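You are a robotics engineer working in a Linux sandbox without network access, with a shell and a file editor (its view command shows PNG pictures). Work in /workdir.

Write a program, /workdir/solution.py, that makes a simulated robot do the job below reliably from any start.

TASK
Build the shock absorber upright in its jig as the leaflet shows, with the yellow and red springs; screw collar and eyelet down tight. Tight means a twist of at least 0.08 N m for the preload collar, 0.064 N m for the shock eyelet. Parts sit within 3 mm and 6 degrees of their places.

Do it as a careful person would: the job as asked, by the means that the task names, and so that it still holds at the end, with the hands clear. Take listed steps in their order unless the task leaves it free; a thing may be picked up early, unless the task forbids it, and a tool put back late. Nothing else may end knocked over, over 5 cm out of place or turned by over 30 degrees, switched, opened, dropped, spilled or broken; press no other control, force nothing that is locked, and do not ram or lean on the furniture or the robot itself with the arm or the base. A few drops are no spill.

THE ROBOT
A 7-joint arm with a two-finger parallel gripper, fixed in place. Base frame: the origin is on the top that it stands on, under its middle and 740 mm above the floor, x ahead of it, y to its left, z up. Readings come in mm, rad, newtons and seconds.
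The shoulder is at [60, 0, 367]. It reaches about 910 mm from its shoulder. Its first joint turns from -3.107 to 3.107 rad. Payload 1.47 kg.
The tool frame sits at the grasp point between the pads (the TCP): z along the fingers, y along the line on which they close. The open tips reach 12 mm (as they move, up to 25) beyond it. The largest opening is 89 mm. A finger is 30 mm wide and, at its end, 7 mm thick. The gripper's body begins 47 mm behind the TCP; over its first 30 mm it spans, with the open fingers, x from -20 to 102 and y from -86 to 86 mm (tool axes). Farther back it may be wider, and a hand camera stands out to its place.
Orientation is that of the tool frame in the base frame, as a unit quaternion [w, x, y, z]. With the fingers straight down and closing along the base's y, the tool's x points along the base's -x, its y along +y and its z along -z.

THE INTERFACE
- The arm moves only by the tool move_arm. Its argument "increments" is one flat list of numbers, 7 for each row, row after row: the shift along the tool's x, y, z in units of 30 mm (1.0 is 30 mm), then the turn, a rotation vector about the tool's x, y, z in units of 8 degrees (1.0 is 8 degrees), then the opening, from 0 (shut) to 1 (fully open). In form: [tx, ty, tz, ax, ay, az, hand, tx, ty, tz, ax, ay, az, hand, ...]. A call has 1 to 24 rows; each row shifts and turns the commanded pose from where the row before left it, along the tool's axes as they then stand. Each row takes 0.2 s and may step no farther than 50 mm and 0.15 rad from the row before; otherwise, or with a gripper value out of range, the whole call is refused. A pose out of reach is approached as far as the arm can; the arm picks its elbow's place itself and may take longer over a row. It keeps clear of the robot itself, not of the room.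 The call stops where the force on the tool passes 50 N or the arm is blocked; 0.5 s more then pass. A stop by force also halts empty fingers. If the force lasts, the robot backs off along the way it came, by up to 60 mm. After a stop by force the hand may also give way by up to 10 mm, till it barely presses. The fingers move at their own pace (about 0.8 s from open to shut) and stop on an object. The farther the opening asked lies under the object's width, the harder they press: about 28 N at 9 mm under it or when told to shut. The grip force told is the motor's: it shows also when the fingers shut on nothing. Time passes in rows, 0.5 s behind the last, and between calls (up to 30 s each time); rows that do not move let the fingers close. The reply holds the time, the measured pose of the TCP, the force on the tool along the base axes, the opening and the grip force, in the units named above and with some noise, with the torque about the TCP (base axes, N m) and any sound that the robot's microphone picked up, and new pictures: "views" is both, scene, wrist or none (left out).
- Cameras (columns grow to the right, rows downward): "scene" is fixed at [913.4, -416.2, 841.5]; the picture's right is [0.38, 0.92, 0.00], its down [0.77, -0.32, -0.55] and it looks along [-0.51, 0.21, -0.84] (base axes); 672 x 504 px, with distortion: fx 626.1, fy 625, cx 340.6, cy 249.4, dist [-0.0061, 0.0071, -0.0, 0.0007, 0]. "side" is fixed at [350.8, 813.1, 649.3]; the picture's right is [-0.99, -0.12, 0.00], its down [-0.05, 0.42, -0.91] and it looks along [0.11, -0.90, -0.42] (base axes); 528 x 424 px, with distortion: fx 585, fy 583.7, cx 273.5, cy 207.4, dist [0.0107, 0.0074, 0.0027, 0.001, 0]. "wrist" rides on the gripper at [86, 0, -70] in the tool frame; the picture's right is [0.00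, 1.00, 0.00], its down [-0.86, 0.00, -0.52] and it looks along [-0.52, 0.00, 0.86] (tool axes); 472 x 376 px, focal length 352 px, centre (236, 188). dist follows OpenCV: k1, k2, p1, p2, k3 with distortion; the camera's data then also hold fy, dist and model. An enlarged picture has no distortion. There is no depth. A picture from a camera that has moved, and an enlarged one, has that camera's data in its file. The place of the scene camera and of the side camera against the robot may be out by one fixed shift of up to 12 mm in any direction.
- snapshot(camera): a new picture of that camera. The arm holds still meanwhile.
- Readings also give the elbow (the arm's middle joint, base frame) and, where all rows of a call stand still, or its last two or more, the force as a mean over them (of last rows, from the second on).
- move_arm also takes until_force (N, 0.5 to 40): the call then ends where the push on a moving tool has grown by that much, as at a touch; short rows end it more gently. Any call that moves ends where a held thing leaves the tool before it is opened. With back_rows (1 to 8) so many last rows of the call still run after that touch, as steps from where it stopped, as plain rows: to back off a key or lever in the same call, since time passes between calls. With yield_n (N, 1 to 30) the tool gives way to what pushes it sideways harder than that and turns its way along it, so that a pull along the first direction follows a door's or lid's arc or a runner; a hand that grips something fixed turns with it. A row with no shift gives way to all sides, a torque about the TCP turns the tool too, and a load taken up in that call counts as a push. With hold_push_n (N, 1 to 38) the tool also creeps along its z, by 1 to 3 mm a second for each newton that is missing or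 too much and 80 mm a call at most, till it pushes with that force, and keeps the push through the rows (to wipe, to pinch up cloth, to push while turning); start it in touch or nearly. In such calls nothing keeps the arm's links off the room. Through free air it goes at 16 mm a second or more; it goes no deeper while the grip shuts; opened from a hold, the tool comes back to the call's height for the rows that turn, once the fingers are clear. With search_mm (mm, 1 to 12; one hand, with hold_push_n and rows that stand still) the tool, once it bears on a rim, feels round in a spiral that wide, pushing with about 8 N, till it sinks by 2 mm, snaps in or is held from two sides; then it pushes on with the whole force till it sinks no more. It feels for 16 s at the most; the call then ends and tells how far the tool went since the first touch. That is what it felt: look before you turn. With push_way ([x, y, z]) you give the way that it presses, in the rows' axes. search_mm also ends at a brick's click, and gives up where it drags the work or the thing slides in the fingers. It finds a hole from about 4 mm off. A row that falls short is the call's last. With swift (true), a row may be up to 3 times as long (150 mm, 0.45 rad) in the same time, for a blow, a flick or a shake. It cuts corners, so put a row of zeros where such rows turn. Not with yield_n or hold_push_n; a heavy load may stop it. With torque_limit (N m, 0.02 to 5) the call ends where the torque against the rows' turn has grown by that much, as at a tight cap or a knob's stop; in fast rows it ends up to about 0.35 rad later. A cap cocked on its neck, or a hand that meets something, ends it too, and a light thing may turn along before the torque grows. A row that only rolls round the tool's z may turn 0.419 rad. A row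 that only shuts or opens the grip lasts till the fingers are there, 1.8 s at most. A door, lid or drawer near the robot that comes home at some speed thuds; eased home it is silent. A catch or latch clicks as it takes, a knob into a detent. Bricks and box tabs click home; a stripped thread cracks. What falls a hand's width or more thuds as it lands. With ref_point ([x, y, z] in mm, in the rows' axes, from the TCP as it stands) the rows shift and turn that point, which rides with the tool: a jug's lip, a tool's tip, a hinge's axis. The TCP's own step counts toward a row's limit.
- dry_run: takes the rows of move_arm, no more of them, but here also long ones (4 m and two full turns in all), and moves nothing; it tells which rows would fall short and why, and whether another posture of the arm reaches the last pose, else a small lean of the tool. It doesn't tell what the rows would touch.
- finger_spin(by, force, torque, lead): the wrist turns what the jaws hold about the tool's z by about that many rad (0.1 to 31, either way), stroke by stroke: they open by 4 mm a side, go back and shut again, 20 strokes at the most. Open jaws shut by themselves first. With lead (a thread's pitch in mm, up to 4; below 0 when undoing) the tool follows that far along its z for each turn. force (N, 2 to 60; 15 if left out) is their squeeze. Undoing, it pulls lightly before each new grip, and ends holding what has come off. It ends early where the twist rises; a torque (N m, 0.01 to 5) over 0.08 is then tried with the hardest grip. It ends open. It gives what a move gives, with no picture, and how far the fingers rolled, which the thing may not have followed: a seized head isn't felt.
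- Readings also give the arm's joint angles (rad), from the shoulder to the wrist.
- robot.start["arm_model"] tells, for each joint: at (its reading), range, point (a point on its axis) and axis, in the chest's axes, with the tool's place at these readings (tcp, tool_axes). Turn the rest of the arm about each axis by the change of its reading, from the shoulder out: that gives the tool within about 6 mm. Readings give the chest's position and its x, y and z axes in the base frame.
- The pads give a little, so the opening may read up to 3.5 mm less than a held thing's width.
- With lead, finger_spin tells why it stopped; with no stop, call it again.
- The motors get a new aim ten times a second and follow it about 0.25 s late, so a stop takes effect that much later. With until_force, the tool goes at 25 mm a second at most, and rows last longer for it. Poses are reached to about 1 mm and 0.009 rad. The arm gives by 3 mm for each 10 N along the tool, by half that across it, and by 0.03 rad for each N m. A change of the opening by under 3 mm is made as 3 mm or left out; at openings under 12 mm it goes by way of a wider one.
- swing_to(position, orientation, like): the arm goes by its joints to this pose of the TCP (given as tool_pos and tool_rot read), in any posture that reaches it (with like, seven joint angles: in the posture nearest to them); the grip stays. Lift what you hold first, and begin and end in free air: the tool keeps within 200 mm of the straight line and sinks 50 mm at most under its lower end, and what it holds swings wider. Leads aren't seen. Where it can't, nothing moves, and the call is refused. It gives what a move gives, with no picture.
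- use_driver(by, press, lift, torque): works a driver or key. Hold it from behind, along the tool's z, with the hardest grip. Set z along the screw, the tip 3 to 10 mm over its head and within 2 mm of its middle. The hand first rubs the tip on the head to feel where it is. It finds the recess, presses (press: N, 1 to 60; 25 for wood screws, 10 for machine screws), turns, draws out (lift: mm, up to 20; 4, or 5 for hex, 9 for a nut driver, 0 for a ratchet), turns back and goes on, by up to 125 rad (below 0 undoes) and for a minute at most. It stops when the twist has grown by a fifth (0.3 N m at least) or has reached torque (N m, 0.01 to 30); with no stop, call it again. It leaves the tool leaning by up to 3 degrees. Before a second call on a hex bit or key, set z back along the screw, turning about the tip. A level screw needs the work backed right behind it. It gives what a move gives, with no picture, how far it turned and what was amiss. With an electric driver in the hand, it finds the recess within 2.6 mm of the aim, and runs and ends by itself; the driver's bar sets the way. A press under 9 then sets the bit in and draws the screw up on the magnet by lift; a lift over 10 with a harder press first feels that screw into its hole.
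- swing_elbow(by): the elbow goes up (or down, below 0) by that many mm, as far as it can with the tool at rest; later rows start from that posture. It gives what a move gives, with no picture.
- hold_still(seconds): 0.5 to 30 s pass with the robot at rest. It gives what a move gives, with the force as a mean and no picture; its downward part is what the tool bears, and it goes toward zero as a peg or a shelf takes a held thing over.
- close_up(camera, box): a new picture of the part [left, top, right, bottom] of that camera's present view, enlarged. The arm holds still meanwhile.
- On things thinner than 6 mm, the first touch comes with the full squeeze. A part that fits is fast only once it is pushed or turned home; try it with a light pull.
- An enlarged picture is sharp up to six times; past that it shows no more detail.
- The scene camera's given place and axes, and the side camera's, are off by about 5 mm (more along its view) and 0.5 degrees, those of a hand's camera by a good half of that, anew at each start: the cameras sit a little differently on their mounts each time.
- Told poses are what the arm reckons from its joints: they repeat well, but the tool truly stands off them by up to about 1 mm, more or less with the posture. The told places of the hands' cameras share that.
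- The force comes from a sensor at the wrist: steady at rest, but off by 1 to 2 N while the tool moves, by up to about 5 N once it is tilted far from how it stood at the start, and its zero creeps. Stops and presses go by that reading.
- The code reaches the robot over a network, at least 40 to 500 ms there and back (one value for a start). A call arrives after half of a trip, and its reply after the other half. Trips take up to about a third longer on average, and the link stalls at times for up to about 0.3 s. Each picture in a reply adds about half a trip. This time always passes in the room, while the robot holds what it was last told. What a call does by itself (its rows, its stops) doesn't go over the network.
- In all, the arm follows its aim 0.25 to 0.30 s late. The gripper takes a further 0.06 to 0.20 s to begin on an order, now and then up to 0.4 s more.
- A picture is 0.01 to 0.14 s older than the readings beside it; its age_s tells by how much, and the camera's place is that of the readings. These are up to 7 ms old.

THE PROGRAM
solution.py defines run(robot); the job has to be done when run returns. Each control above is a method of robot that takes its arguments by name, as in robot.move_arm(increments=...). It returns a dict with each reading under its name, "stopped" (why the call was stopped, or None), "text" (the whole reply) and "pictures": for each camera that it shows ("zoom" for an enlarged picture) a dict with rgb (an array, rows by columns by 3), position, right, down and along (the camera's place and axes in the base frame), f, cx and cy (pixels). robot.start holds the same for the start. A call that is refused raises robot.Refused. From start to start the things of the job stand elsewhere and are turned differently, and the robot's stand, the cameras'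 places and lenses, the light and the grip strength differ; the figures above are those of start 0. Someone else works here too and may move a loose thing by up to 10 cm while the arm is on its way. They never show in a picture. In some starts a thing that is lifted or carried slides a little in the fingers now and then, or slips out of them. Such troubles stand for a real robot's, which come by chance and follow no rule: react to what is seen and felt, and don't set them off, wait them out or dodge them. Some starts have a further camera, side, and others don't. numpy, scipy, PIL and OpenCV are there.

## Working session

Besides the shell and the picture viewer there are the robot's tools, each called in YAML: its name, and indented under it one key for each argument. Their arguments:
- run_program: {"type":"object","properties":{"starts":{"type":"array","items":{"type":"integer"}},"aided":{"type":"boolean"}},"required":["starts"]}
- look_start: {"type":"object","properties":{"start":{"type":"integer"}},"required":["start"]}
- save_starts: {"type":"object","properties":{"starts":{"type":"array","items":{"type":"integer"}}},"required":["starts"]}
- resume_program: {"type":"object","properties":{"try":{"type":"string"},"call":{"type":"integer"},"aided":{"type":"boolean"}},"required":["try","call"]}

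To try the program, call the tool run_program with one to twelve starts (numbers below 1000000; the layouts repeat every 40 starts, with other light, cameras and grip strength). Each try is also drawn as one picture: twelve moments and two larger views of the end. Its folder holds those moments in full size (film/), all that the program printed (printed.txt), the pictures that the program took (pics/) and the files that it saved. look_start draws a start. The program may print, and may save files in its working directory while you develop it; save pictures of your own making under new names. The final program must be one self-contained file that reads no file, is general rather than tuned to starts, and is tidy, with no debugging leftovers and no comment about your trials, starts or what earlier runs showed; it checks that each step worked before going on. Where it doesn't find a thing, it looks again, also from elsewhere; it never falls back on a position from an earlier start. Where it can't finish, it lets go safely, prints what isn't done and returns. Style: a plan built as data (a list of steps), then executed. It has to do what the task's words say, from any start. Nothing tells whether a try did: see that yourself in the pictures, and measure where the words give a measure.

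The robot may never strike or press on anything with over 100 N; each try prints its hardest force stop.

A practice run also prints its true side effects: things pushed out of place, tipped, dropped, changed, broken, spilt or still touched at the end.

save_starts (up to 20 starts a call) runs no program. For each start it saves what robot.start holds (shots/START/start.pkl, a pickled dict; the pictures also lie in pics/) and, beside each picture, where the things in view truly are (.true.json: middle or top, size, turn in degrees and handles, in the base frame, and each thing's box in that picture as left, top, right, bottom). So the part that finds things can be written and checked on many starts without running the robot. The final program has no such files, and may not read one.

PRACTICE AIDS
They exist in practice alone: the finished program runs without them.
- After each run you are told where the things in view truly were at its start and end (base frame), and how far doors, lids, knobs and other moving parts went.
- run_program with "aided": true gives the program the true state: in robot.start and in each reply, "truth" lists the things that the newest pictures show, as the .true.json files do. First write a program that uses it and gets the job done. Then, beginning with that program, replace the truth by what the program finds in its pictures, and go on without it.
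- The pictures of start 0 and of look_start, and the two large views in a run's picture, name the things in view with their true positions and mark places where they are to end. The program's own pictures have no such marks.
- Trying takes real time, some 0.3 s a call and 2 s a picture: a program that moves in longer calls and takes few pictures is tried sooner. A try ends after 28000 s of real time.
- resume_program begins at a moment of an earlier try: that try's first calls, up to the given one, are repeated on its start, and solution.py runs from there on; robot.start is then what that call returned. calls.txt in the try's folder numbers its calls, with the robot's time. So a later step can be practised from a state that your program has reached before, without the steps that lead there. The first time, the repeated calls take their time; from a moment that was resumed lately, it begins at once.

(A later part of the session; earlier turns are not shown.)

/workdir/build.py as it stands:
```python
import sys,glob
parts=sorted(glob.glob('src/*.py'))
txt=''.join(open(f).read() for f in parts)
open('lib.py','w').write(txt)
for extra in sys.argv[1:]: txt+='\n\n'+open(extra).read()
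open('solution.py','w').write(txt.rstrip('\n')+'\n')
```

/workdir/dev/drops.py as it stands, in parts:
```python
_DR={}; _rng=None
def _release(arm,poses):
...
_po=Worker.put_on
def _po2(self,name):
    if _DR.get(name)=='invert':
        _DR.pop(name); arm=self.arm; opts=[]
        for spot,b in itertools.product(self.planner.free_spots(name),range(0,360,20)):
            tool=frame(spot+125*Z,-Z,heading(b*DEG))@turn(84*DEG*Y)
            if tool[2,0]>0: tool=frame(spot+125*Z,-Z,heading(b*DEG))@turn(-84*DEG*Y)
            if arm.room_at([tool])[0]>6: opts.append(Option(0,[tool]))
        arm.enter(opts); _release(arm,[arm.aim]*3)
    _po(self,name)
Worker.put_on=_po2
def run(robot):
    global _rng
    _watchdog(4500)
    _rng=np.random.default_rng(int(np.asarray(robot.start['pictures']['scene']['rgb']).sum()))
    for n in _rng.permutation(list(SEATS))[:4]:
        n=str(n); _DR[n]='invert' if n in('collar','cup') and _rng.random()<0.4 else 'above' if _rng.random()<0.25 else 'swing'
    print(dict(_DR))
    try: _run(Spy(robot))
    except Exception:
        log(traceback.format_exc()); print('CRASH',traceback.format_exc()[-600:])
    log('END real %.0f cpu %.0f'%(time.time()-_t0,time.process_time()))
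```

run_program:
  starts: [122,132,135,137,138,141,148,149,125,144,134,154]
  aided: true

```text
start 122: the program ran to its end; ended at 1092 s after 702 calls; force stops 0; side effects: none; picture: runs/041_start122/film.png
truly, at the start (base frame, mm): shock body middle [611.0, -348.0, 26.0], turned -135.0 degrees; short spring middle [644.0, -293.0, 26.0], turned 48.0 degrees; spring coupler middle [315.0, -343.0, 15.0], turned -35.0 degrees; long red spring middle [575.0, -233.0, 43.0], turned 24.0 degrees; spring cup middle [277.0, -115.0, 15.0], turned -36.0 degrees; preload collar middle [534.0, -161.0, 14.0], turned 27.0 degrees; shock eyelet middle [317.0, -47.0, 14.0], turned -107.0 degrees; shock leaflet middle [222.0, -473.0, 133.0], turned 139.0 degrees; shock jig middle [407.0, -300.0, 28.0], turned 135.0 degrees; shock kit board middle [431.0, -276.0, 12.0], turned 135.0 degrees; long green spring middle [240.0, -170.0, 43.0], turned 135.0 degrees
truly, at the end (base frame, mm): shock body middle [407.0, -300.0, 115.0], turned 131.0 degrees; short spring middle [407.0, -300.0, 87.0], turned 3.0 degrees; spring coupler middle [407.0, -300.0, 107.0], turned -50.0 degrees; long red spring middle [407.0, -299.0, 145.0], turned 17.0 degrees; spring cup middle [407.0, -300.0, 182.0], turned 153.0 degrees; preload collar middle [407.0, -300.0, 67.0], turned -8.0 degrees; shock eyelet middle [407.0, -300.0, 207.0], turned -47.0 degrees; shock jig middle [407.0, -300.0, 28.0], turned 134.0 degrees; shock kit board middle [432.0, -276.0, 12.0], turned 135.0 degrees; shock leaflet middle [222.0, -473.0, 133.0], turned 139.0 degrees; long green spring middle [241.0, -170.0, 43.0], turned 135.0 degrees
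The shock absorber is built.

start 132: the program ran to its end; ended at 1147 s after 697 calls; force stops 0; side effects: none; picture: runs/041_start132/film.png
truly, at the start (base frame, mm): shock body middle [678.0, 286.0, 26.0], turned -90.0 degrees; short spring middle [659.0, 68.0, 26.0], turned -109.0 degrees; spring coupler middle [482.0, 349.0, 15.0], turned -9.0 degrees; long red spring middle [507.0, 22.0, 18.0], turned 3.0 degrees; spring cup middle [238.0, 299.0, 15.0], turned -118.0 degrees; preload collar middle [386.0, 370.0, 12.0], turned 99.0 degrees; shock eyelet middle [295.0, 240.0, 14.0], turned -24.0 degrees; shock leaflet middle [582.0, -122.0, 133.0], turned 177.0 degrees; shock jig middle [500.0, 175.0, 28.0], turned 180.0 degrees; long green spring middle [290.0, 150.0, 43.0], turned 180.0 degrees; shock kit board middle [500.0, 210.0, 12.0], turned 180.0 degrees
truly, at the end (base frame, mm): shock body middle [500.0, 175.0, 115.0], turned 177.0 degrees; short spring middle [500.0, 175.0, 87.0], turned -122.0 degrees; spring coupler middle [500.0, 175.0, 107.0], turned -46.0 degrees; long red spring middle [500.0, 174.0, 145.0], turned 65.0 degrees; spring cup middle [500.0, 175.0, 182.0], turned 147.0 degrees; preload collar middle [500.0, 175.0, 67.0], turned 66.0 degrees; shock eyelet middle [500.0, 175.0, 207.0], turned -1.0 degrees; shock jig middle [500.0, 175.0, 28.0], turned 179.0 degrees; shock kit board middle [500.0, 210.0, 12.0], turned 180.0 degrees; long green spring middle [290.0, 150.0, 43.0], turned 180.0 degrees; shock leaflet middle [582.0, -122.0, 133.0], turned 177.0 degrees
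The shock absorber is built.

start 135: the program ran to its end; ended at 1007 s after 690 calls; force stops 0; side effects: none; picture: runs/041_start135/film.png
truly, at the start (base frame, mm): shock body middle [628.0, 86.0, 26.0], turned -90.0 degrees; short spring middle [397.0, -149.0, 23.0], turned -82.0 degrees; spring coupler middle [570.0, -31.0, 15.0], turned 44.0 degrees; long red spring middle [537.0, 151.0, 43.0], turned 115.0 degrees; spring cup middle [406.0, 127.0, 15.0], turned -129.0 degrees; preload collar middle [510.0, -126.0, 15.0], turned 56.0 degrees; shock eyelet middle [317.0, 159.0, 14.0], turned -78.0 degrees; long green spring middle [240.0, -50.0, 43.0], turned 180.0 degrees; shock kit board middle [450.0, 10.0, 12.0], turned 180.0 degrees; shock jig middle [450.0, -25.0, 28.0], turned 180.0 degrees
truly, at the end (base frame, mm): shock body middle [449.0, -25.0, 115.0], turned 176.0 degrees; short spring middle [449.0, -25.0, 86.0], turned -49.0 degrees; spring coupler middle [450.0, -25.0, 107.0], turned 29.0 degrees; long red spring middle [450.0, -26.0, 145.0], turned 83.0 degrees; spring cup middle [449.0, -25.0, 182.0], turned -161.0 degrees; preload collar middle [449.0, -25.0, 67.0], turned 65.0 degrees; shock eyelet middle [449.0, -25.0, 207.0], turned 179.0 degrees; shock jig middle [449.0, -25.0, 28.0], turned 179.0 degrees; shock kit board middle [450.0, 10.0, 12.0], turned 180.0 degrees; shock leaflet middle [361.0, -326.0, 133.0], turned 173.0 degrees; long green spring middle [240.0, -50.0, 43.0], turned 180.0 degrees
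The shock absorber is built.

start 137: the program ran to its end; ended at 1041 s after 694 calls; force stops 0; side effects: none; picture: runs/041_start137/film.png
truly, at the start (base frame, mm): shock body middle [611.0, -348.0, 26.0], turned -135.0 degrees; short spring middle [614.0, -269.0, 26.0], turned -141.0 degrees; spring coupler middle [272.0, -218.0, 15.0], turned -134.0 degrees; long red spring middle [323.0, -351.0, 43.0], turned -86.0 degrees; spring cup middle [384.0, -457.0, 11.0], turned 110.0 degrees; preload collar middle [441.0, -419.0, 15.0], turned 139.0 degrees; shock eyelet middle [392.0, -37.0, 14.0], turned -38.0 degrees; shock leaflet middle [160.0, -482.0, 133.0], turned 146.0 degrees; shock jig middle [407.0, -301.0, 28.0], turned 135.0 degrees; shock kit board middle [431.0, -276.0, 12.0], turned 135.0 degrees; long green spring middle [240.0, -170.0, 43.0], turned 135.0 degrees
truly, at the end (base frame, mm): shock body middle [407.0, -301.0, 115.0], turned 129.0 degrees; short spring middle [407.0, -300.0, 87.0], turned -132.0 degrees; spring coupler middle [407.0, -301.0, 107.0], turned -167.0 degrees; long red spring middle [408.0, -301.0, 145.0], turned -79.0 degrees; spring cup middle [407.0, -300.0, 182.0], turned 86.0 degrees; preload collar middle [407.0, -301.0, 67.0], turned 121.0 degrees; shock eyelet middle [407.0, -301.0, 207.0], turned -49.0 degrees; shock jig middle [407.0, -300.0, 28.0], turned 132.0 degrees; shock kit board middle [431.0, -276.0, 12.0], turned 135.0 degrees; long green spring middle [241.0, -170.0, 43.0], turned 135.0 degrees; shock leaflet middle [160.0, -482.0, 133.0], turned 146.0 degrees
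The shock absorber is built.

start 138: the program ran to its end; ended at 1055 s after 691 calls; force stops 0; side effects: none; picture: runs/041_start138/film.png
truly, at the start (base frame, mm): shock body middle [628.0, 136.0, 26.0], turned -90.0 degrees; short spring middle [387.0, 173.0, 26.0], turned 105.0 degrees; spring coupler middle [564.0, 5.0, 15.0], turned 37.0 degrees; long red spring middle [301.0, -41.0, 43.0], turned 62.0 degrees; spring cup middle [304.0, 79.0, 15.0], turned 21.0 degrees; preload collar middle [488.0, -93.0, 14.0], turned -15.0 degrees; shock eyelet middle [354.0, 20.0, 14.0], turned -152.0 degrees; shock kit board middle [450.0, 60.0, 12.0], turned 180.0 degrees; shock jig middle [450.0, 25.0, 28.0], turned 180.0 degrees; long green spring middle [240.0, 0.0, 43.0], turned -180.0 degrees
truly, at the end (base frame, mm): shock body middle [450.0, 26.0, 115.0], turned 176.0 degrees; short spring middle [450.0, 26.0, 87.0], turned 79.0 degrees; spring coupler middle [450.0, 26.0, 107.0], turned 24.0 degrees; long red spring middle [450.0, 25.0, 145.0], turned 80.0 degrees; spring cup middle [450.0, 26.0, 182.0], turned 28.0 degrees; preload collar middle [450.0, 26.0, 67.0], turned 4.0 degrees; shock eyelet middle [450.0, 26.0, 207.0], turned 178.0 degrees; shock jig middle [450.0, 26.0, 28.0], turned 179.0 degrees; shock kit board middle [450.0, 60.0, 12.0], turned 180.0 degrees; shock leaflet middle [384.0, -254.0, 133.0], turned -178.0 degrees; long green spring middle [240.0, 0.0, 43.0], turned 180.0 degrees
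The shock absorber is built.

start 141: the program ran to its end; ended at 1161 s after 774 calls; force stops 0; side effects: none; picture: runs/041_start141/film.png
truly, at the start (base frame, mm): shock body middle [628.0, 186.0, 26.0], turned -90.0 degrees; short spring middle [624.0, 40.0, 26.0], turned -119.0 degrees; spring coupler middle [579.0, -26.0, 15.0], turned 18.0 degrees; long red spring middle [251.0, -15.0, 43.0], turned -82.0 degrees; spring cup middle [304.0, 140.0, 15.0], turned -133.0 degrees; preload collar middle [601.0, 270.0, 12.0], turned 4.0 degrees; shock eyelet middle [295.0, 74.0, 14.0], turned -44.0 degrees; shock jig middle [450.0, 75.0, 28.0], turned 180.0 degrees; shock kit board middle [450.0, 110.0, 12.0], turned 180.0 degrees; shock leaflet middle [356.0, -200.0, 133.0], turned -170.0 degrees; long green spring middle [240.0, 50.0, 43.0], turned 180.0 degrees
truly, at the end (base frame, mm): shock body middle [449.0, 75.0, 115.0], turned 174.0 degrees; short spring middle [449.0, 76.0, 87.0], turned -141.0 degrees; spring coupler middle [449.0, 75.0, 107.0], turned 27.0 degrees; long red spring middle [450.0, 75.0, 145.0], turned 124.0 degrees; spring cup middle [449.0, 75.0, 182.0], turned -178.0 degrees; preload collar middle [449.0, 75.0, 67.0], turned 16.0 degrees; shock eyelet middle [449.0, 75.0, 207.0], turned -3.0 degrees; shock jig middle [449.0, 75.0, 28.0], turned 177.0 degrees; shock kit board middle [450.0, 110.0, 12.0], turned 180.0 degrees; long green spring middle [240.0, 50.0, 43.0], turned 180.0 degrees; shock leaflet middle [356.0, -200.0, 133.0], turned -170.0 degrees
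Trouble: the coupler slipped out of the fingers.
The shock absorber is built.

start 148: the program ran to its end; ended at 1209 s after 692 calls; force stops 0; side effects: none; picture: runs/041_start148/film.png
truly, at the start (base frame, mm): shock body middle [678.0, 136.0, 26.0], turned -90.0 degrees; short spring middle [671.0, 60.0, 26.0], turned 54.0 degrees; spring coupler middle [670.0, -80.0, 15.0], turned -78.0 degrees; long red spring middle [369.0, 186.0, 43.0], turned 143.0 degrees; spring cup middle [603.0, -87.0, 15.0], turned -175.0 degrees; preload collar middle [513.0, 209.0, 15.0], turned 115.0 degrees; shock eyelet middle [238.0, 189.0, 14.0], turned -33.0 degrees; shock leaflet middle [412.0, -237.0, 133.0], turned 177.0 degrees; shock jig middle [500.0, 25.0, 28.0], turned 180.0 degrees; long green spring middle [290.0, 0.0, 43.0], turned 180.0 degrees; shock kit board middle [500.0, 60.0, 12.0], turned 180.0 degrees
truly, at the end (base frame, mm): shock body middle [499.0, 26.0, 115.0], turned 176.0 degrees; short spring middle [499.0, 25.0, 87.0], turned 23.0 degrees; spring coupler middle [499.0, 25.0, 107.0], turned -108.0 degrees; long red spring middle [500.0, 25.0, 145.0], turned 142.0 degrees; spring cup middle [499.0, 25.0, 182.0], turned 172.0 degrees; preload collar middle [499.0, 26.0, 67.0], turned 96.0 degrees; shock eyelet middle [499.0, 26.0, 207.0], turned -2.0 degrees; shock jig middle [499.0, 26.0, 28.0], turned 179.0 degrees; shock kit board middle [500.0, 60.0, 12.0], turned 180.0 degrees; shock leaflet middle [412.0, -237.0, 133.0], turned 177.0 degrees; long green spring middle [290.0, 0.0, 43.0], turned 180.0 degrees
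The shock absorber is built.

start 149: the program ran to its end; ended at 1329 s after 699 calls; force stops 0; side effects: none; picture: runs/041_start149/film.png
truly, at the start (base frame, mm): shock body middle [678.0, 136.0, 26.0], turned -90.0 degrees; short spring middle [476.0, 196.0, 26.0], turned 130.0 degrees; spring coupler middle [412.0, -98.0, 12.0], turned -76.0 degrees; long red spring middle [590.0, 18.0, 43.0], turned -147.0 degrees; spring cup middle [232.0, 161.0, 15.0], turned 30.0 degrees; preload collar middle [377.0, 92.0, 15.0], turned 132.0 degrees; shock eyelet middle [533.0, 170.0, 14.0], turned -124.0 degrees; shock leaflet middle [600.0, -257.0, 133.0], turned 178.0 degrees; shock jig middle [500.0, 25.0, 28.0], turned 180.0 degrees; long green spring middle [290.0, 0.0, 43.0], turned 180.0 degrees; shock kit board middle [500.0, 60.0, 12.0], turned 180.0 degrees
truly, at the end (base frame, mm): shock body middle [499.0, 26.0, 115.0], turned 176.0 degrees; short spring middle [499.0, 27.0, 87.0], turned 102.0 degrees; spring coupler middle [499.0, 27.0, 107.0], turned -67.0 degrees; long red spring middle [499.0, 28.0, 145.0], turned -176.0 degrees; spring cup middle [499.0, 26.0, 182.0], turned 124.0 degrees; preload collar middle [499.0, 26.0, 67.0], turned 89.0 degrees; shock eyelet middle [499.0, 26.0, 207.0], turned 179.0 degrees; shock jig middle [499.0, 26.0, 28.0], turned 179.0 degrees; shock kit board middle [500.0, 60.0, 12.0], turned 180.0 degrees; shock leaflet middle [600.0, -257.0, 133.0], turned 178.0 degrees; long green spring middle [290.0, 0.0, 43.0], turned 180.0 degrees
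The shock absorber is built.

start 125: the program ran to its end; ended at 1094 s after 698 calls; force stops 0; side effects: none; picture: runs/041_start125/film.png
truly, at the start (base frame, mm): shock body middle [578.0, 186.0, 26.0], turned -90.0 degrees; short spring middle [608.0, -30.0, 26.0], turned 171.0 degrees; spring coupler middle [535.0, 121.0, 15.0], turned 131.0 degrees; long red spring middle [199.0, 145.0, 43.0], turned -45.0 degrees; spring cup middle [487.0, -38.0, 15.0], turned 153.0 degrees; preload collar middle [230.0, 210.0, 15.0], turned -158.0 degrees; shock eyelet middle [343.0, 252.0, 14.0], turned 65.0 degrees; long green spring middle [190.0, 50.0, 43.0], turned 180.0 degrees; shock kit board middle [400.0, 110.0, 12.0], turned 180.0 degrees; shock jig middle [400.0, 75.0, 28.0], turned 180.0 degrees
truly, at the end (base frame, mm): shock body middle [401.0, 76.0, 115.0], turned 177.0 degrees; short spring middle [401.0, 75.0, 87.0], turned 167.0 degrees; spring coupler middle [400.0, 75.0, 107.0], turned 115.0 degrees; long red spring middle [400.0, 74.0, 145.0], turned 102.0 degrees; spring cup middle [400.0, 75.0, 182.0], turned 162.0 degrees; preload collar middle [401.0, 76.0, 67.0], turned -147.0 degrees; shock eyelet middle [401.0, 76.0, 207.0], turned -2.0 degrees; shock jig middle [401.0, 76.0, 28.0], turned 179.0 degrees; shock kit board middle [400.0, 110.0, 12.0], turned 180.0 degrees; long green spring middle [190.0, 50.0, 43.0], turned 180.0 degrees; shock leaflet middle [376.0, -229.0, 133.0], turned 171.0 degrees
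The shock absorber is built.

start 144: the program ran to its end; ended at 1189 s after 721 calls; force stops 0; side effects: none; picture: runs/041_start144/film.png
truly, at the start (base frame, mm): shock body middle [578.0, 236.0, 26.0], turned -90.0 degrees; short spring middle [524.0, -4.0, 22.0], turned 156.0 degrees; spring coupler middle [440.0, 322.0, 11.0], turned 9.0 degrees; long red spring middle [178.0, 169.0, 43.0], turned -166.0 degrees; spring cup middle [273.0, 48.0, 15.0], turned 164.0 degrees; preload collar middle [254.0, 156.0, 15.0], turned -13.0 degrees; shock eyelet middle [300.0, 107.0, 14.0], turned 152.0 degrees; shock kit board middle [400.0, 160.0, 12.0], turned 180.0 degrees; shock jig middle [400.0, 125.0, 28.0], turned 180.0 degrees; long green spring middle [190.0, 100.0, 43.0], turned -180.0 degrees
truly, at the end (base frame, mm): shock body middle [400.0, 125.0, 115.0], turned 176.0 degrees; short spring middle [400.0, 124.0, 87.0], turned -160.0 degrees; spring coupler middle [400.0, 124.0, 107.0], turned -9.0 degrees; long red spring middle [400.0, 124.0, 145.0], turned -29.0 degrees; spring cup middle [400.0, 124.0, 182.0], turned 180.0 degrees; preload collar middle [400.0, 125.0, 67.0], turned 1.0 degrees; shock eyelet middle [400.0, 125.0, 207.0], turned 178.0 degrees; shock jig middle [400.0, 125.0, 28.0], turned 179.0 degrees; shock kit board middle [400.0, 160.0, 12.0], turned 180.0 degrees; long green spring middle [190.0, 100.0, 43.0], turned 180.0 degrees; shock leaflet middle [374.0, -176.0, 133.0], turned 171.0 degrees
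The shock absorber is built.

start 134: the program ran to its end; ended at 1146 s after 735 calls; force stops 0; side effects: none; picture: runs/041_start134/film.png
truly, at the start (base frame, mm): shock body middle [678.0, 286.0, 26.0], turned -90.0 degrees; short spring middle [754.0, 123.0, 26.0], turned 13.0 degrees; spring coupler middle [547.0, 84.0, 15.0], turned -97.0 degrees; long red spring middle [390.0, 120.0, 43.0], turned -43.0 degrees; spring cup middle [640.0, 194.0, 15.0], turned -23.0 degrees; preload collar middle [377.0, 223.0, 15.0], turned 41.0 degrees; shock eyelet middle [274.0, 343.0, 14.0], turned 102.0 degrees; shock leaflet middle [425.0, -107.0, 133.0], turned 166.0 degrees; shock jig middle [500.0, 175.0, 28.0], turned 180.0 degrees; long green spring middle [290.0, 150.0, 43.0], turned 180.0 degrees; shock kit board middle [500.0, 210.0, 12.0], turned 180.0 degrees
truly, at the end (base frame, mm): shock body middle [500.0, 175.0, 115.0], turned 173.0 degrees; short spring middle [500.0, 175.0, 87.0], turned 65.0 degrees; spring coupler middle [501.0, 175.0, 107.0], turned -56.0 degrees; long red spring middle [501.0, 174.0, 145.0], turned -29.0 degrees; spring cup middle [500.0, 175.0, 182.0], turned -24.0 degrees; preload collar middle [500.0, 175.0, 67.0], turned 45.0 degrees; shock eyelet middle [500.0, 175.0, 207.0], turned -5.0 degrees; shock jig middle [500.0, 175.0, 28.0], turned 176.0 degrees; shock kit board middle [500.0, 210.0, 12.0], turned 180.0 degrees; long green spring middle [290.0, 150.0, 43.0], turned 180.0 degrees; shock leaflet middle [425.0, -107.0, 133.0], turned 166.0 degrees
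Trouble: the red spring slipped out of the fingers.
The shock absorber is built.

start 154: the program ran to its end; ended at 1097 s after 712 calls; force stops 0; side effects: none; picture: runs/041_start154/film.png
truly, at the start (base frame, mm): shock body middle [578.0, 236.0, 26.0], turned -90.0 degrees; short spring middle [625.0, 329.0, 21.0], turned -83.0 degrees; spring coupler middle [497.0, 43.0, 15.0], turned 115.0 degrees; long red spring middle [365.0, 281.0, 43.0], turned -136.0 degrees; spring cup middle [270.0, 316.0, 12.0], turned -90.0 degrees; preload collar middle [305.0, 82.0, 15.0], turned -30.0 degrees; shock eyelet middle [304.0, 17.0, 14.0], turned 0.0 degrees; shock jig middle [400.0, 125.0, 28.0], turned 180.0 degrees; shock kit board middle [400.0, 160.0, 12.0], turned 180.0 degrees; long green spring middle [190.0, 100.0, 43.0], turned 180.0 degrees; shock leaflet middle [396.0, -164.0, 133.0], turned -165.0 degrees
truly, at the end (base frame, mm): shock body middle [400.0, 125.0, 115.0], turned 176.0 degrees; short spring middle [399.0, 126.0, 87.0], turned -139.0 degrees; spring coupler middle [399.0, 125.0, 107.0], turned 125.0 degrees; long red spring middle [399.0, 125.0, 145.0], turned -170.0 degrees; spring cup middle [399.0, 125.0, 182.0], turned -122.0 degrees; preload collar middle [400.0, 125.0, 67.0], turned -5.0 degrees; shock eyelet middle [400.0, 125.0, 207.0], turned 178.0 degrees; shock jig middle [399.0, 125.0, 28.0], turned 179.0 degrees; shock kit board middle [400.0, 160.0, 12.0], turned 180.0 degrees; long green spring middle [190.0, 100.0, 43.0], turned 180.0 degrees; shock leaflet middle [396.0, -164.0, 133.0], turned -165.0 degrees
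The shock absorber is built.
```

```bash
cd /workdir && for r in runs/041_*; do echo "$r ref $(grep -c REFUSED $r/log.txt) miss $(grep -c MISS $r/log.txt) dry $(grep -c ' dry ' $r/log.txt) room $(grep -c 'made room' $r/log.txt) $(tail -1 $r/log.txt)"; done; grep -h -A7 REFUSED runs/041_*/log.txt | sed -e 's/F \[.*w / /' | cut -c1-150 | head -60
```

```text
runs/041_start122 ref 2 miss 1 dry 0 room 0 1092.0 END real 1332 cpu 145
runs/041_start125 ref 1 miss 1 dry 0 room 0 1093.4 END real 1310 cpu 141
runs/041_start132 ref 1 miss 0 dry 0 room 0 1146.7 END real 1351 cpu 142
runs/041_start134 ref 0 miss 0 dry 0 room 0 1146.4 END real 1364 cpu 159
runs/041_start135 ref 1 miss 0 dry 0 room 0 1007.3 END real 1278 cpu 142
runs/041_start137 ref 1 miss 1 dry 0 room 0 1041.0 END real 1274 cpu 137
runs/041_start138 ref 1 miss 1 dry 0 room 0 1055.3 END real 1288 cpu 139
runs/041_start141 ref 2 miss 0 dry 0 room 0 1161.0 END real 1409 cpu 183
runs/041_start144 ref 1 miss 0 dry 0 room 0 1189.0 END real 1374 cpu 145
runs/041_start148 ref 1 miss 0 dry 0 room 0 1209.3 END real 1364 cpu 136
runs/041_start149 ref 1 miss 0 dry 0 room 0 1329.0 END real 1449 cpu 142
runs/041_start154 ref 0 miss 0 dry 0 room 0 1096.8 END real 1342 cpu 147
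 749.8    REFUSED swing_to it found no way there; nothing moved [-0.57, -0.22, 0.08, 2.8, 2.09, 0.3, -1.46]
 752.3    #487 swing 0  [298.5, -143.3, 114.3]  38.0 q [-0.36, 0.45, 0.22, 2.32, 2.52, -0.71, -0.29]   
 753.4    #488 swing 0  [321.5, -166.7, 119.6]  38.0 q [-0.4, 0.32, 0.19, 2.41, 2.44, -0.51, -0.53]   
 754.5    #489 swing 0  [343.3, -182.9, 131.8]  38.0 q [-0.48, 0.18, 0.21, 2.52, 2.32, -0.3, -0.73]   
 755.8    #490 swing 0  [362.3, -190.6, 149.9]  38.0 q [-0.46, 0.04, 0.11, 2.61, 2.27, -0.1, -1.0]   
 757.0    #491 swing 0  [376.6, -188.9, 172.4]  38.0 q [-0.51, -0.09, 0.09, 2.71, 2.17, 0.1, -1.22]   
 758.1    #492 swing 0  [386.9, -177.5, 197.3]  38.0 q [-0.55, -0.22, 0.06, 2.8, 2.1, 0.29, -1.47]   
 761.2    #493 swing 0  [406.2, -300.8, 260.6]  38.0 q [-0.74, 0.08, -0.2, 2.2, 0.65, 1.0, -2.0]   
--
 838.5    REFUSED swing_to it found no way there; nothing moved [0.84, 0.09, -0.74, 2.83, -1.62, 1.1, 1.16]
 840.6    #551 swing 0  [350.3, -52.0, 103.3]  21.2 q [0.62, 0.19, -0.87, 2.65, -2.53, -0.1, 2.48]   
 841.9    #552 swing 0  [382.5, -67.9, 104.5]  21.2 q [0.59, 0.14, -0.81, 2.71, -2.22, 0.15, 2.04]   
 843.0    #553 swing 0  [400.0, -89.2, 114.1]  21.2 q [0.69, 0.13, -0.82, 2.74, -2.08, 0.39, 1.84]   
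 844.2    #554 swing 0  [402.9, -114.8, 130.5]  21.2 q [0.76, 0.12, -0.81, 2.76, -1.93, 0.62, 1.63]   
 845.5    #555 swing 0  [391.3, -140.8, 153.7]  21.2 q [0.82, 0.11, -0.79, 2.79, -1.76, 0.86, 1.38]   
 846.6    #556 swing 0  [365.1, -164.2, 182.6]  21.2 q [0.86, 0.1, -0.76, 2.82, -1.61, 1.09, 1.16]   
 849.6    #557 swing 0  [422.7, -285.5, 253.8]  21.2 q [0.23, 0.84, -0.5, 1.73, -0.82, 1.71, -0.71]   
--
 681.1    REFUSED swing_to it found no way there; nothing moved [0.35, 0.07, -0.03, 2.52, -1.51, 0.3, 1.07]
 682.4    #438 swing 0  [261.7, 166.1, 162.7]  36.5 q [0.17, 0.28, -0.13, 2.53, -2.34, -0.77, 0.35]   
 683.5    #439 swing 0  [321.6, 182.6, 148.4]  36.5 q [0.21, 0.24, -0.12, 2.53, -2.17, -0.56, 0.48]   
 684.7    #440 swing 0  [380.2, 188.4, 147.1]  36.5 q [0.25, 0.19, -0.1, 2.53, -2.0, -0.35, 0.62]   
 685.8    #441 swing 0  [431.5, 182.2, 155.9]  36.5 q [0.28, 0.15, -0.07, 2.53, -1.8, -0.13, 0.74]   
 686.9    #442 swing 0  [470.1, 166.8, 170.5]  36.5 q [0.3, 0.11, -0.03, 2.52, -1.66, 0.09, 0.91]   
 688.0    #443 swing 0  [492.2, 142.3, 186.8]  36.5 q [0.33, 0.07, -0.01, 2.52, -1.52, 0.3, 1.07]   
 690.5    #444 swing 0  [397.2, 84.6, 298.4]  35.5 q [0.62, -0.24, 0.04, 2.48, -0.73, 1.26, 2.2]   
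--
 879.8    REFUSED swing_to it found no way there; nothing moved [1.99, 0.08, -0.99, 2.77, -1.78, 0.79, 1.1]
 882.2    #548 swing 0  [309.6, 246.6, 106.4]  21.2 q [1.55, 0.4, -0.96, 2.48, -2.09, -0.33, 1.57]   
 883.4    #549 swing 0  [327.6, 258.2, 109.8]  21.2 q [1.63, 0.34, -0.95, 2.52, -2.1, -0.11, 1.55]   
 884.6    #550 swing 0  [342.1, 260.5, 117.0]  21.2 q [1.72, 0.28, -0.96, 2.58, -2.03, 0.11, 1.45]   
 885.8    #551 swing 0  [352.1, 255.1, 128.7]  21.2 q [1.82, 0.21, -0.97, 2.64, -1.95, 0.34, 1.34]   
 887.0    #552 swing 0  [358.6, 239.7, 143.2]  21.2 q [1.85, 0.13, -0.93, 2.71, -1.86, 0.58, 1.21]   
 888.1    #553 swing 0  [359.8, 218.9, 159.3]  21.2 q [1.91, 0.07, -0.91, 2.77, -1.79, 0.8, 1.1]   
 890.0    #554 swing 0  [429.9, 207.7, 206.6]  21.2 q [1.65, 0.62, -0.57, 2.25, -1.09, 1.32, 0.38]   
--
 770.5    REFUSED swing_to it found no way there; nothing moved [0.24, -0.59, 0.0, 2.84, 0.12, 0.76, 1.18]
 771.8    #541 swing 0  [354.2, 200.0, 258.7]  20.8 q [0.5, -0.21, 0.72, 2.79, 1.77, -0.53, -0.32]   
 773.1    #542 swing 0  [387.1, 226.5, 269.7]  20.8 q [0.44, -0.29, 0.58, 2.82, 1.4, -0.27, 0.04]   
 774.2    #543 swing 0  [401.1, 230.4, 276.2]  20.8 q [0.41, -0.36, 0.42, 2.82, 1.08, -0.02, 0.32]   
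 775.4    #544 swing 0  [398.3, 208.3, 273.3]  20.8 q [0.34, -0.44, 0.3, 2.83, 0.78, 0.24, 0.59]   
 776.5    #545 swing 0  [380.8, 160.3, 262.2]  20.8 q [0.28, -0.52, 0.16, 2.83, 0.46, 0.5, 0.88]   
 777.7    #546 swing 0  [350.7, 86.6, 249.5]  20.8 q [0.24, -0.59, 0.0, 2.85, 0.12, 0.75, 1.18]   
 779.0    #547 swing 0  [402.9, 16.4, 250.0]  20.8 q [-0.28, -0.08, 0.01, 2.41, 0.56, 1.21, 0.88]   
--
 792.6    REFUSED swing_to it found no way there; nothing moved [-0.55, -0.46, 0.24, 2.82, 0.1, 0.47, -1.39]
 793.9    #544 swing 0  [461.6, -81.0, 266.5]  21.3 q [-0.66, 0.08, -0.11, 2.53, -1.75, -0.76, 0.24]   
 795.2    #545 swing 0  [504.3, -122.1, 287.2]  21.3 q [-0.61, -0.03, -0.06, 2.6, -1.37, -0.5, -0.1]   
 796.4    #546 swing 0  [511.0, -160.1, 299.7]  21.3 q [-0.61, -0.14, 0.02, 2.64, -1.04, -0.26, -0.38]   
 797.7    #547 swing 0  [485.5, -179.7, 294.4]  21.3 q [-0.61, -0.25, 0.11, 2.71, -0.63, -0.03, -0.76]   
 798.9    #548 swing 0  [443.1, -169.8, 275.9]  21.3 q [-0.56, -0.36, 0.14, 2.76, -0.29, 0.23, -1.06]   
 800.1    #549 swing 0  [396.7, -127.5, 249.9]  21.3 q [-0.52, -0.46, 0.21, 2.82, 0.07, 0.47, -1.38]   
 802.0    #550 swing 0  [411.3, -205.8, 250.4]  21.3 q [-0.35, -0.09, 0.1, 2.47, -0.83, 0.92, -0.55]   
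--
 805.0    REFUSED swing_to it found no way there; nothing moved [0.04, -0.49, -0.16, 2.82, 0.48, 0.64, 1.01]
 806.3    #543 swing 0  [424.1, 34.1, 248.5]  21.3 q [0.58, 0.05, 0.12, 2.56, 1.94, -0.76, -0.23]   
 807.5    #544 swing 0  [478.9, 39.1, 259.1]  21.3 q [0.5, -0.05, 0.04, 2.61, 1.64, -0.49, 0.04]   
 808.7    #545 swing 0  [502.2, 44.2, 271.0]  21.3 q [0.35, -0.16, 0.03, 2.66, 1.4, -0.2, 0.24]   
 809.8    #546 swing 0  [494.7, 44.9, 274.9]  21.3 q [0.26, -0.27, -0.04, 2.71, 1.1, 0.08, 0.49]   
 811.0    #547 swing 0  [457.9, 36.7, 266.5]  21.3 q [0.14, -0.38, -0.1, 2.76, 0.77, 0.36, 0.76]   
```

```bash
cd /workdir && grep -h -B1 -A2 MISS runs/041_*/log.txt | sed -e 's/F \[.*w / /' | cut -c1-150; awk 'length>130' lib.py | wc -l; awk 'length>120' lib.py | wc -l; awk '{ if (length>m) m=length } END {print m}' lib.py
```

```text
 882.7  options 6 0.1s
 885.7  MISS [-1.3, -0.0, 0.59, 2.14, 0.0, 1.01, 0.14] [-0.74, 0.0, 0.03, 2.13, -0.0, 1.01, 0.14]
 885.7    #586 swing 0  [406.9, -300.3, 295.2]  30.0 q [-0.74, 0.0, 0.03, 2.13, -0.0, 1.01, 0.14]   
 886.6    #587 move_ 1  [406.9, -300.2, 295.5]  30.0 q [-0.74, 0.0, 0.03, 2.13, -0.0, 1.01, 0.14]   
--
 201.6    #130 swing 0  [230.6, 214.1, 249.6]  40.1 q [1.97, -0.03, -0.95, 2.31, -0.15, 1.48, 3.0]   
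 203.5  MISS [1.19, -0.01, -0.46, 2.3, -0.27, 1.44, 2.58] [1.8, -0.01, -1.06, 2.3, -0.27, 1.44, 2.59]
 203.5    #131 swing 0  [315.7, 145.7, 249.9]  40.1 q [1.8, -0.01, -1.06, 2.3, -0.27, 1.44, 2.59]   
 205.8    #132 swing 0  [401.6, 77.1, 258.3]  40.1 q [0.61, -0.03, -0.08, 2.32, -0.52, 1.3, 2.46]   
--
 834.9  options 6 0.1s
 837.9  MISS [-1.31, 0.0, 0.59, 2.14, -0.0, 1.01, 0.17] [-0.73, -0.0, 0.01, 2.14, -0.0, 1.0, 0.17]
 837.9    #579 swing 0  [407.2, -301.0, 295.4]  30.4 q [-0.73, -0.0, 0.01, 2.14, -0.0, 1.0, 0.17]   
 838.7    #580 move_ 1  [407.1, -300.9, 295.4]  30.4 q [-0.73, -0.0, 0.01, 2.14, -0.0, 1.0, 0.17]   
--
 715.4    #476 swing 0  [378.2, 57.8, 250.3]  37.6 q [0.83, -0.08, -0.31, 2.4, -0.53, 1.31, 2.5]   
 716.7  MISS [0.4, 0.04, -0.0, 2.27, -0.64, 1.24, 2.37] [0.76, 0.04, -0.36, 2.27, -0.63, 1.23, 2.37]
 716.7    #477 swing 0  [449.8, 30.3, 260.0]  37.6 q [0.76, 0.04, -0.36, 2.27, -0.63, 1.23, 2.37]   
 717.6    #478 move_ 1  [449.7, 30.7, 259.8]  37.6 q [0.44, 0.04, -0.04, 2.27, -0.64, 1.24, 2.37]   
3
30
134
```

```bash
cd /workdir && grep -E "INJECTED|!! (pick|put_on|set_down)|entered|>> (set_down|pick)|rec collar .*TRUE|letgo|left the tool" runs/039_start56/log.txt | awk '$1<1150' | sed -e 's/ax\[/[/; s/, /,/g; s/^ *//; s/  */ /g' | cut -c1-200 | grep -v "rec collar 0.[0-6]" | tail -62
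```

```text
74.8 rec collar 0.75 [669.6,308.0,14.0] [0.013,0.015,1.0] yaw-0.8 0.8s TRUE [670.0,308.0,15.0] tilt0 yaw19.0
115.2 >> pick:body
127.4 entered cost 3.44 of 15 last [690.3,235.7,38.6] [0.745,-0.004,-0.667] yaw-0.3 x [0.67,-0.0,0.74] [(0.07,42),39.8]
151.5 entered cost 0.39 of 2 last [513.1,121.6,101.4] [-0.649,0.151,-0.746] yaw-14.0 x [0.72,-0.18,-0.67] []
182.0 letgo body [499.1,124.9,116.2] [0.005,-0.001,1.0] yaw-0.0 height 0.9
206.2 rec collar 0.88 [670.2,307.4,14.5] [0.006,-0.001,1.0] yaw2.1 0.8s TRUE [670.0,308.0,15.0] tilt0 yaw19.0
216.5 >> pick:collar
224.7 entered cost 0.90 of 8 last [667.5,310.8,38.7] [0.378,-0.464,-0.801] yaw-50.3 x [0.51,-0.62,0.6] [(0.0,-37),57]
238.2 #132 move_ 5 [667.2,309.9,99.5] F [-0.2,0.9,0.6] T [-0.01,-0.02,-0.07] w 0.0 q [0.74,1.05,-0.14,1.2,-0.64,0.98,1.93] stopped in row 4: the held thing left the tool; the commanded pose is now the
238.2 !! pick the collar slipped out of the fingers
273.4 rec collar 0.75 [667.4,305.3,14.8] [0.012,0.014,1.0] yaw-0.8 2.9s TRUE [668.0,306.0,15.0] tilt0 yaw23.0
315.9 rec collar 0.89 [668.3,304.9,14.8] [0.005,0.009,1.0] yaw-0.8 2.5s TRUE [668.0,306.0,15.0] tilt0 yaw23.0
328.5 >> pick:collar
336.6 entered cost 0.91 of 8 last [669.8,300.9,39.0] [-0.184,0.567,-0.803] yaw107.1 x [-0.24,0.77,0.6] [(0.0,-37),57]
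362.8 !! INJECTED drop collar [688.4,98.6,132.9]
400.3 rec collar 0.83 [692.5,98.6,15.2] [0.005,0.014,-1.0] yaw-2.6 2.4s TRUE [693.0,99.0,15.0] tilt180 yaw-18.0
472.5 rec collar 0.90 [692.4,98.1,14.5] [-0.002,-0.003,-1.0] yaw-1.8 2.0s TRUE [693.0,99.0,15.0] tilt180 yaw-18.0
482.7 >> pick:collar
493.9 entered cost 8.63 of 23 last [683.6,113.4,34.2] [0.458,-0.783,-0.421] yaw-59.3 x [0.22,-0.36,0.91] [(3,115),57]
507.8 #262 move_ 5 [683.6,113.0,110.0] F [0.3,1.0,2.1] T [0.2,0.11,-0.15] w 0.0 q [0.6,0.99,-0.15,1.5,-1.21,1.14,2.39] stopped in row 5: the held thing left the tool; the commanded pose is now the mea
507.8 !! pick the collar slipped out of the fingers
537.4 rec collar 0.77 [679.4,102.4,14.0] [-0.006,-0.012,-1.0] yaw-2.1 2.7s TRUE [680.0,103.0,15.0] tilt180 yaw-18.0
576.7 rec collar 0.89 [679.9,102.0,14.1] [-0.001,0.003,-1.0] yaw-2.1 1.9s TRUE [680.0,103.0,15.0] tilt180 yaw-18.0
587.3 >> pick:collar
598.7 entered cost 8.56 of 24 last [673.4,118.4,33.8] [0.332,-0.842,-0.425] yaw-68.5 x [0.16,-0.4,0.91] [(3,115),57]
612.2 #313 move_ 5 [673.6,117.0,94.5] F [0.6,0.8,2.1] T [0.24,0.12,-0.15] w 6.4 q [0.62,1.09,-0.15,1.34,-1.05,1.26,2.37] stopped in row 4: the held thing left the tool; the commanded pose is now the m
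612.2 !! pick the collar slipped out of the fingers
641.5 rec collar 0.77 [679.9,102.0,14.5] [-0.012,-0.012,-1.0] yaw-0.3 2.6s TRUE [681.0,102.0,15.0] tilt180 yaw-23.0
680.6 rec collar 0.88 [680.2,101.6,14.5] [-0.001,-0.003,-1.0] yaw-2.3 1.9s TRUE [681.0,102.0,15.0] tilt180 yaw-23.0
691.3 >> pick:collar
702.6 entered cost 8.55 of 23 last [672.1,117.3,34.2] [0.418,-0.805,-0.421] yaw-62.2 x [0.2,-0.37,0.91] [(3,115),57]
715.8 >> set_down:
723.7 entered cost 5.22 of 40 last [729.8,38.6,46.9] [0.0,0.407,-0.914] yaw-90.0 x [-0.0,-0.91,-0.41] []
732.0 letgo collar [730.3,58.8,27.3] [-0.024,0.999,-0.022] yaw0.6 height -45.4
745.2 rec collar 0.87 [731.3,59.8,28.5] [-0.019,1.0,0.001] yaw1.1 2.1s TRUE [732.0,60.0,29.0] tilt90 yaw1.0
745.2 >> pick:collar
754.3 entered cost 3.78 of 6 last [731.0,78.0,48.2] [0.007,-0.341,-0.94] yaw-88.9 x [0.02,-0.94,0.34] [(2.7,70),57]
779.2 entered cost 0.68 of 19 last [494.2,143.7,90.6] [0.243,-0.906,-0.347] yaw105.5 x [-0.09,0.33,-0.94] []
808.5 letgo collar [498.1,124.9,73.7] [-0.003,0.003,1.0] yaw-164.6 height 0.4
821.5 rec collar 0.85 [499.4,124.7,73.5] [-0.005,0.006,1.0] yaw-164.6 0.7s TRUE [499.0,125.0,73.0] tilt0 yaw-116.0
839.5 entered cost 0.63 of 41 last [494.5,134.2,82.2] [0.309,-0.593,-0.743] yaw117.5 x [-0.34,0.66,-0.67] [120]
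1082.8 rec collar 0.87 [499.0,125.2,67.3] [0.002,0.0,1.0] yaw-3.0 2.3s TRUE [499.0,125.0,67.0] tilt0 yaw-120.0
1108.8 >> pick:yellow spring
1115.1 entered cost 0.73 of 8 last [584.2,15.0,45.2] [-0.248,0.487,-0.837] yaw117.0 x [-0.38,0.75,0.55] [(0.0,-33),52]
1134.6 entered cost 0.69 of 24 last [504.6,117.7,106.7] [-0.352,0.39,-0.851] yaw132.8 x [-0.58,0.62,0.52] []
```

```bash
cd /workdir && python3 - <<'EOF'
s=open('dev/drops.py').read()
s=s.replace("_DR={}; _rng=None","""class _Again(dict):
    left={}
    def pop(s,n):
        dict.pop(s,n)
        if s.left.get(n): s.later=(n,s.left[n].pop())
    later=None
_DR=_Again(); _rng=None""")
s=s.replace("    _po(self,name)\n","    _po(self,name)\n")
s=s.replace("def _po2(self,name):\n","def _po2(self,name):\n    if _DR.later: _DR[_DR.later[0]]=_DR.later[1]; _DR.later=None\n")
a=s.index("    for n in _rng.permutation"); b=s.index("    print(dict(_DR))")
s=s[:a]+"""    _DR['eyelet']='swing'; _DR.left['eyelet']=['swing','above','swing']
    n=str(_rng.choice(['body','collar','coupler','cup'])); _DR[n]='above' if _rng.random()<0.5 else 'swing'
"""+s[b:]
open('dev/drops2.py','w').write(s)
EOF
python3 build.py dev/hooks.py dev/drops2.py && python3 -c "import ast;ast.parse(open('solution.py').read())" && tail -52 solution.py | head -12; tail -12 solution.py
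```

```text
class _Again(dict):
    left={}
    def pop(s,n):
        dict.pop(s,n)
        if s.left.get(n): s.later=(n,s.left[n].pop())
    later=None
_DR=_Again(); _rng=None
def _release(arm,poses):
    name=arm.load[0]; rows=np.array(arm.rows(poses)).reshape(-1,7); rows[-3:,6]=min(1,(arm.width+9)/89)
    reply=arm.robot.move_arm(increments=[float(x) for x in rows.ravel()]); arm.aim=poses[-1]; arm.note(reply)
    log('!! INJECTED drop',name,arm.tool[:3,3])
    arm.opening=arm.width+2
Worker.put_on=_po2
def run(robot):
    global _rng
    _watchdog(4500)
    _rng=np.random.default_rng(int(np.asarray(robot.start['pictures']['scene']['rgb']).sum()))
    _DR['eyelet']='swing'; _DR.left['eyelet']=['swing','above','swing']
    n=str(_rng.choice(['body','collar','coupler','cup'])); _DR[n]='above' if _rng.random()<0.5 else 'swing'
    print(dict(_DR))
    try: _run(Spy(robot))
    except Exception:
        log(traceback.format_exc()); print('CRASH',traceback.format_exc()[-600:])
    log('END real %.0f cpu %.0f'%(time.time()-_t0,time.process_time()))
```

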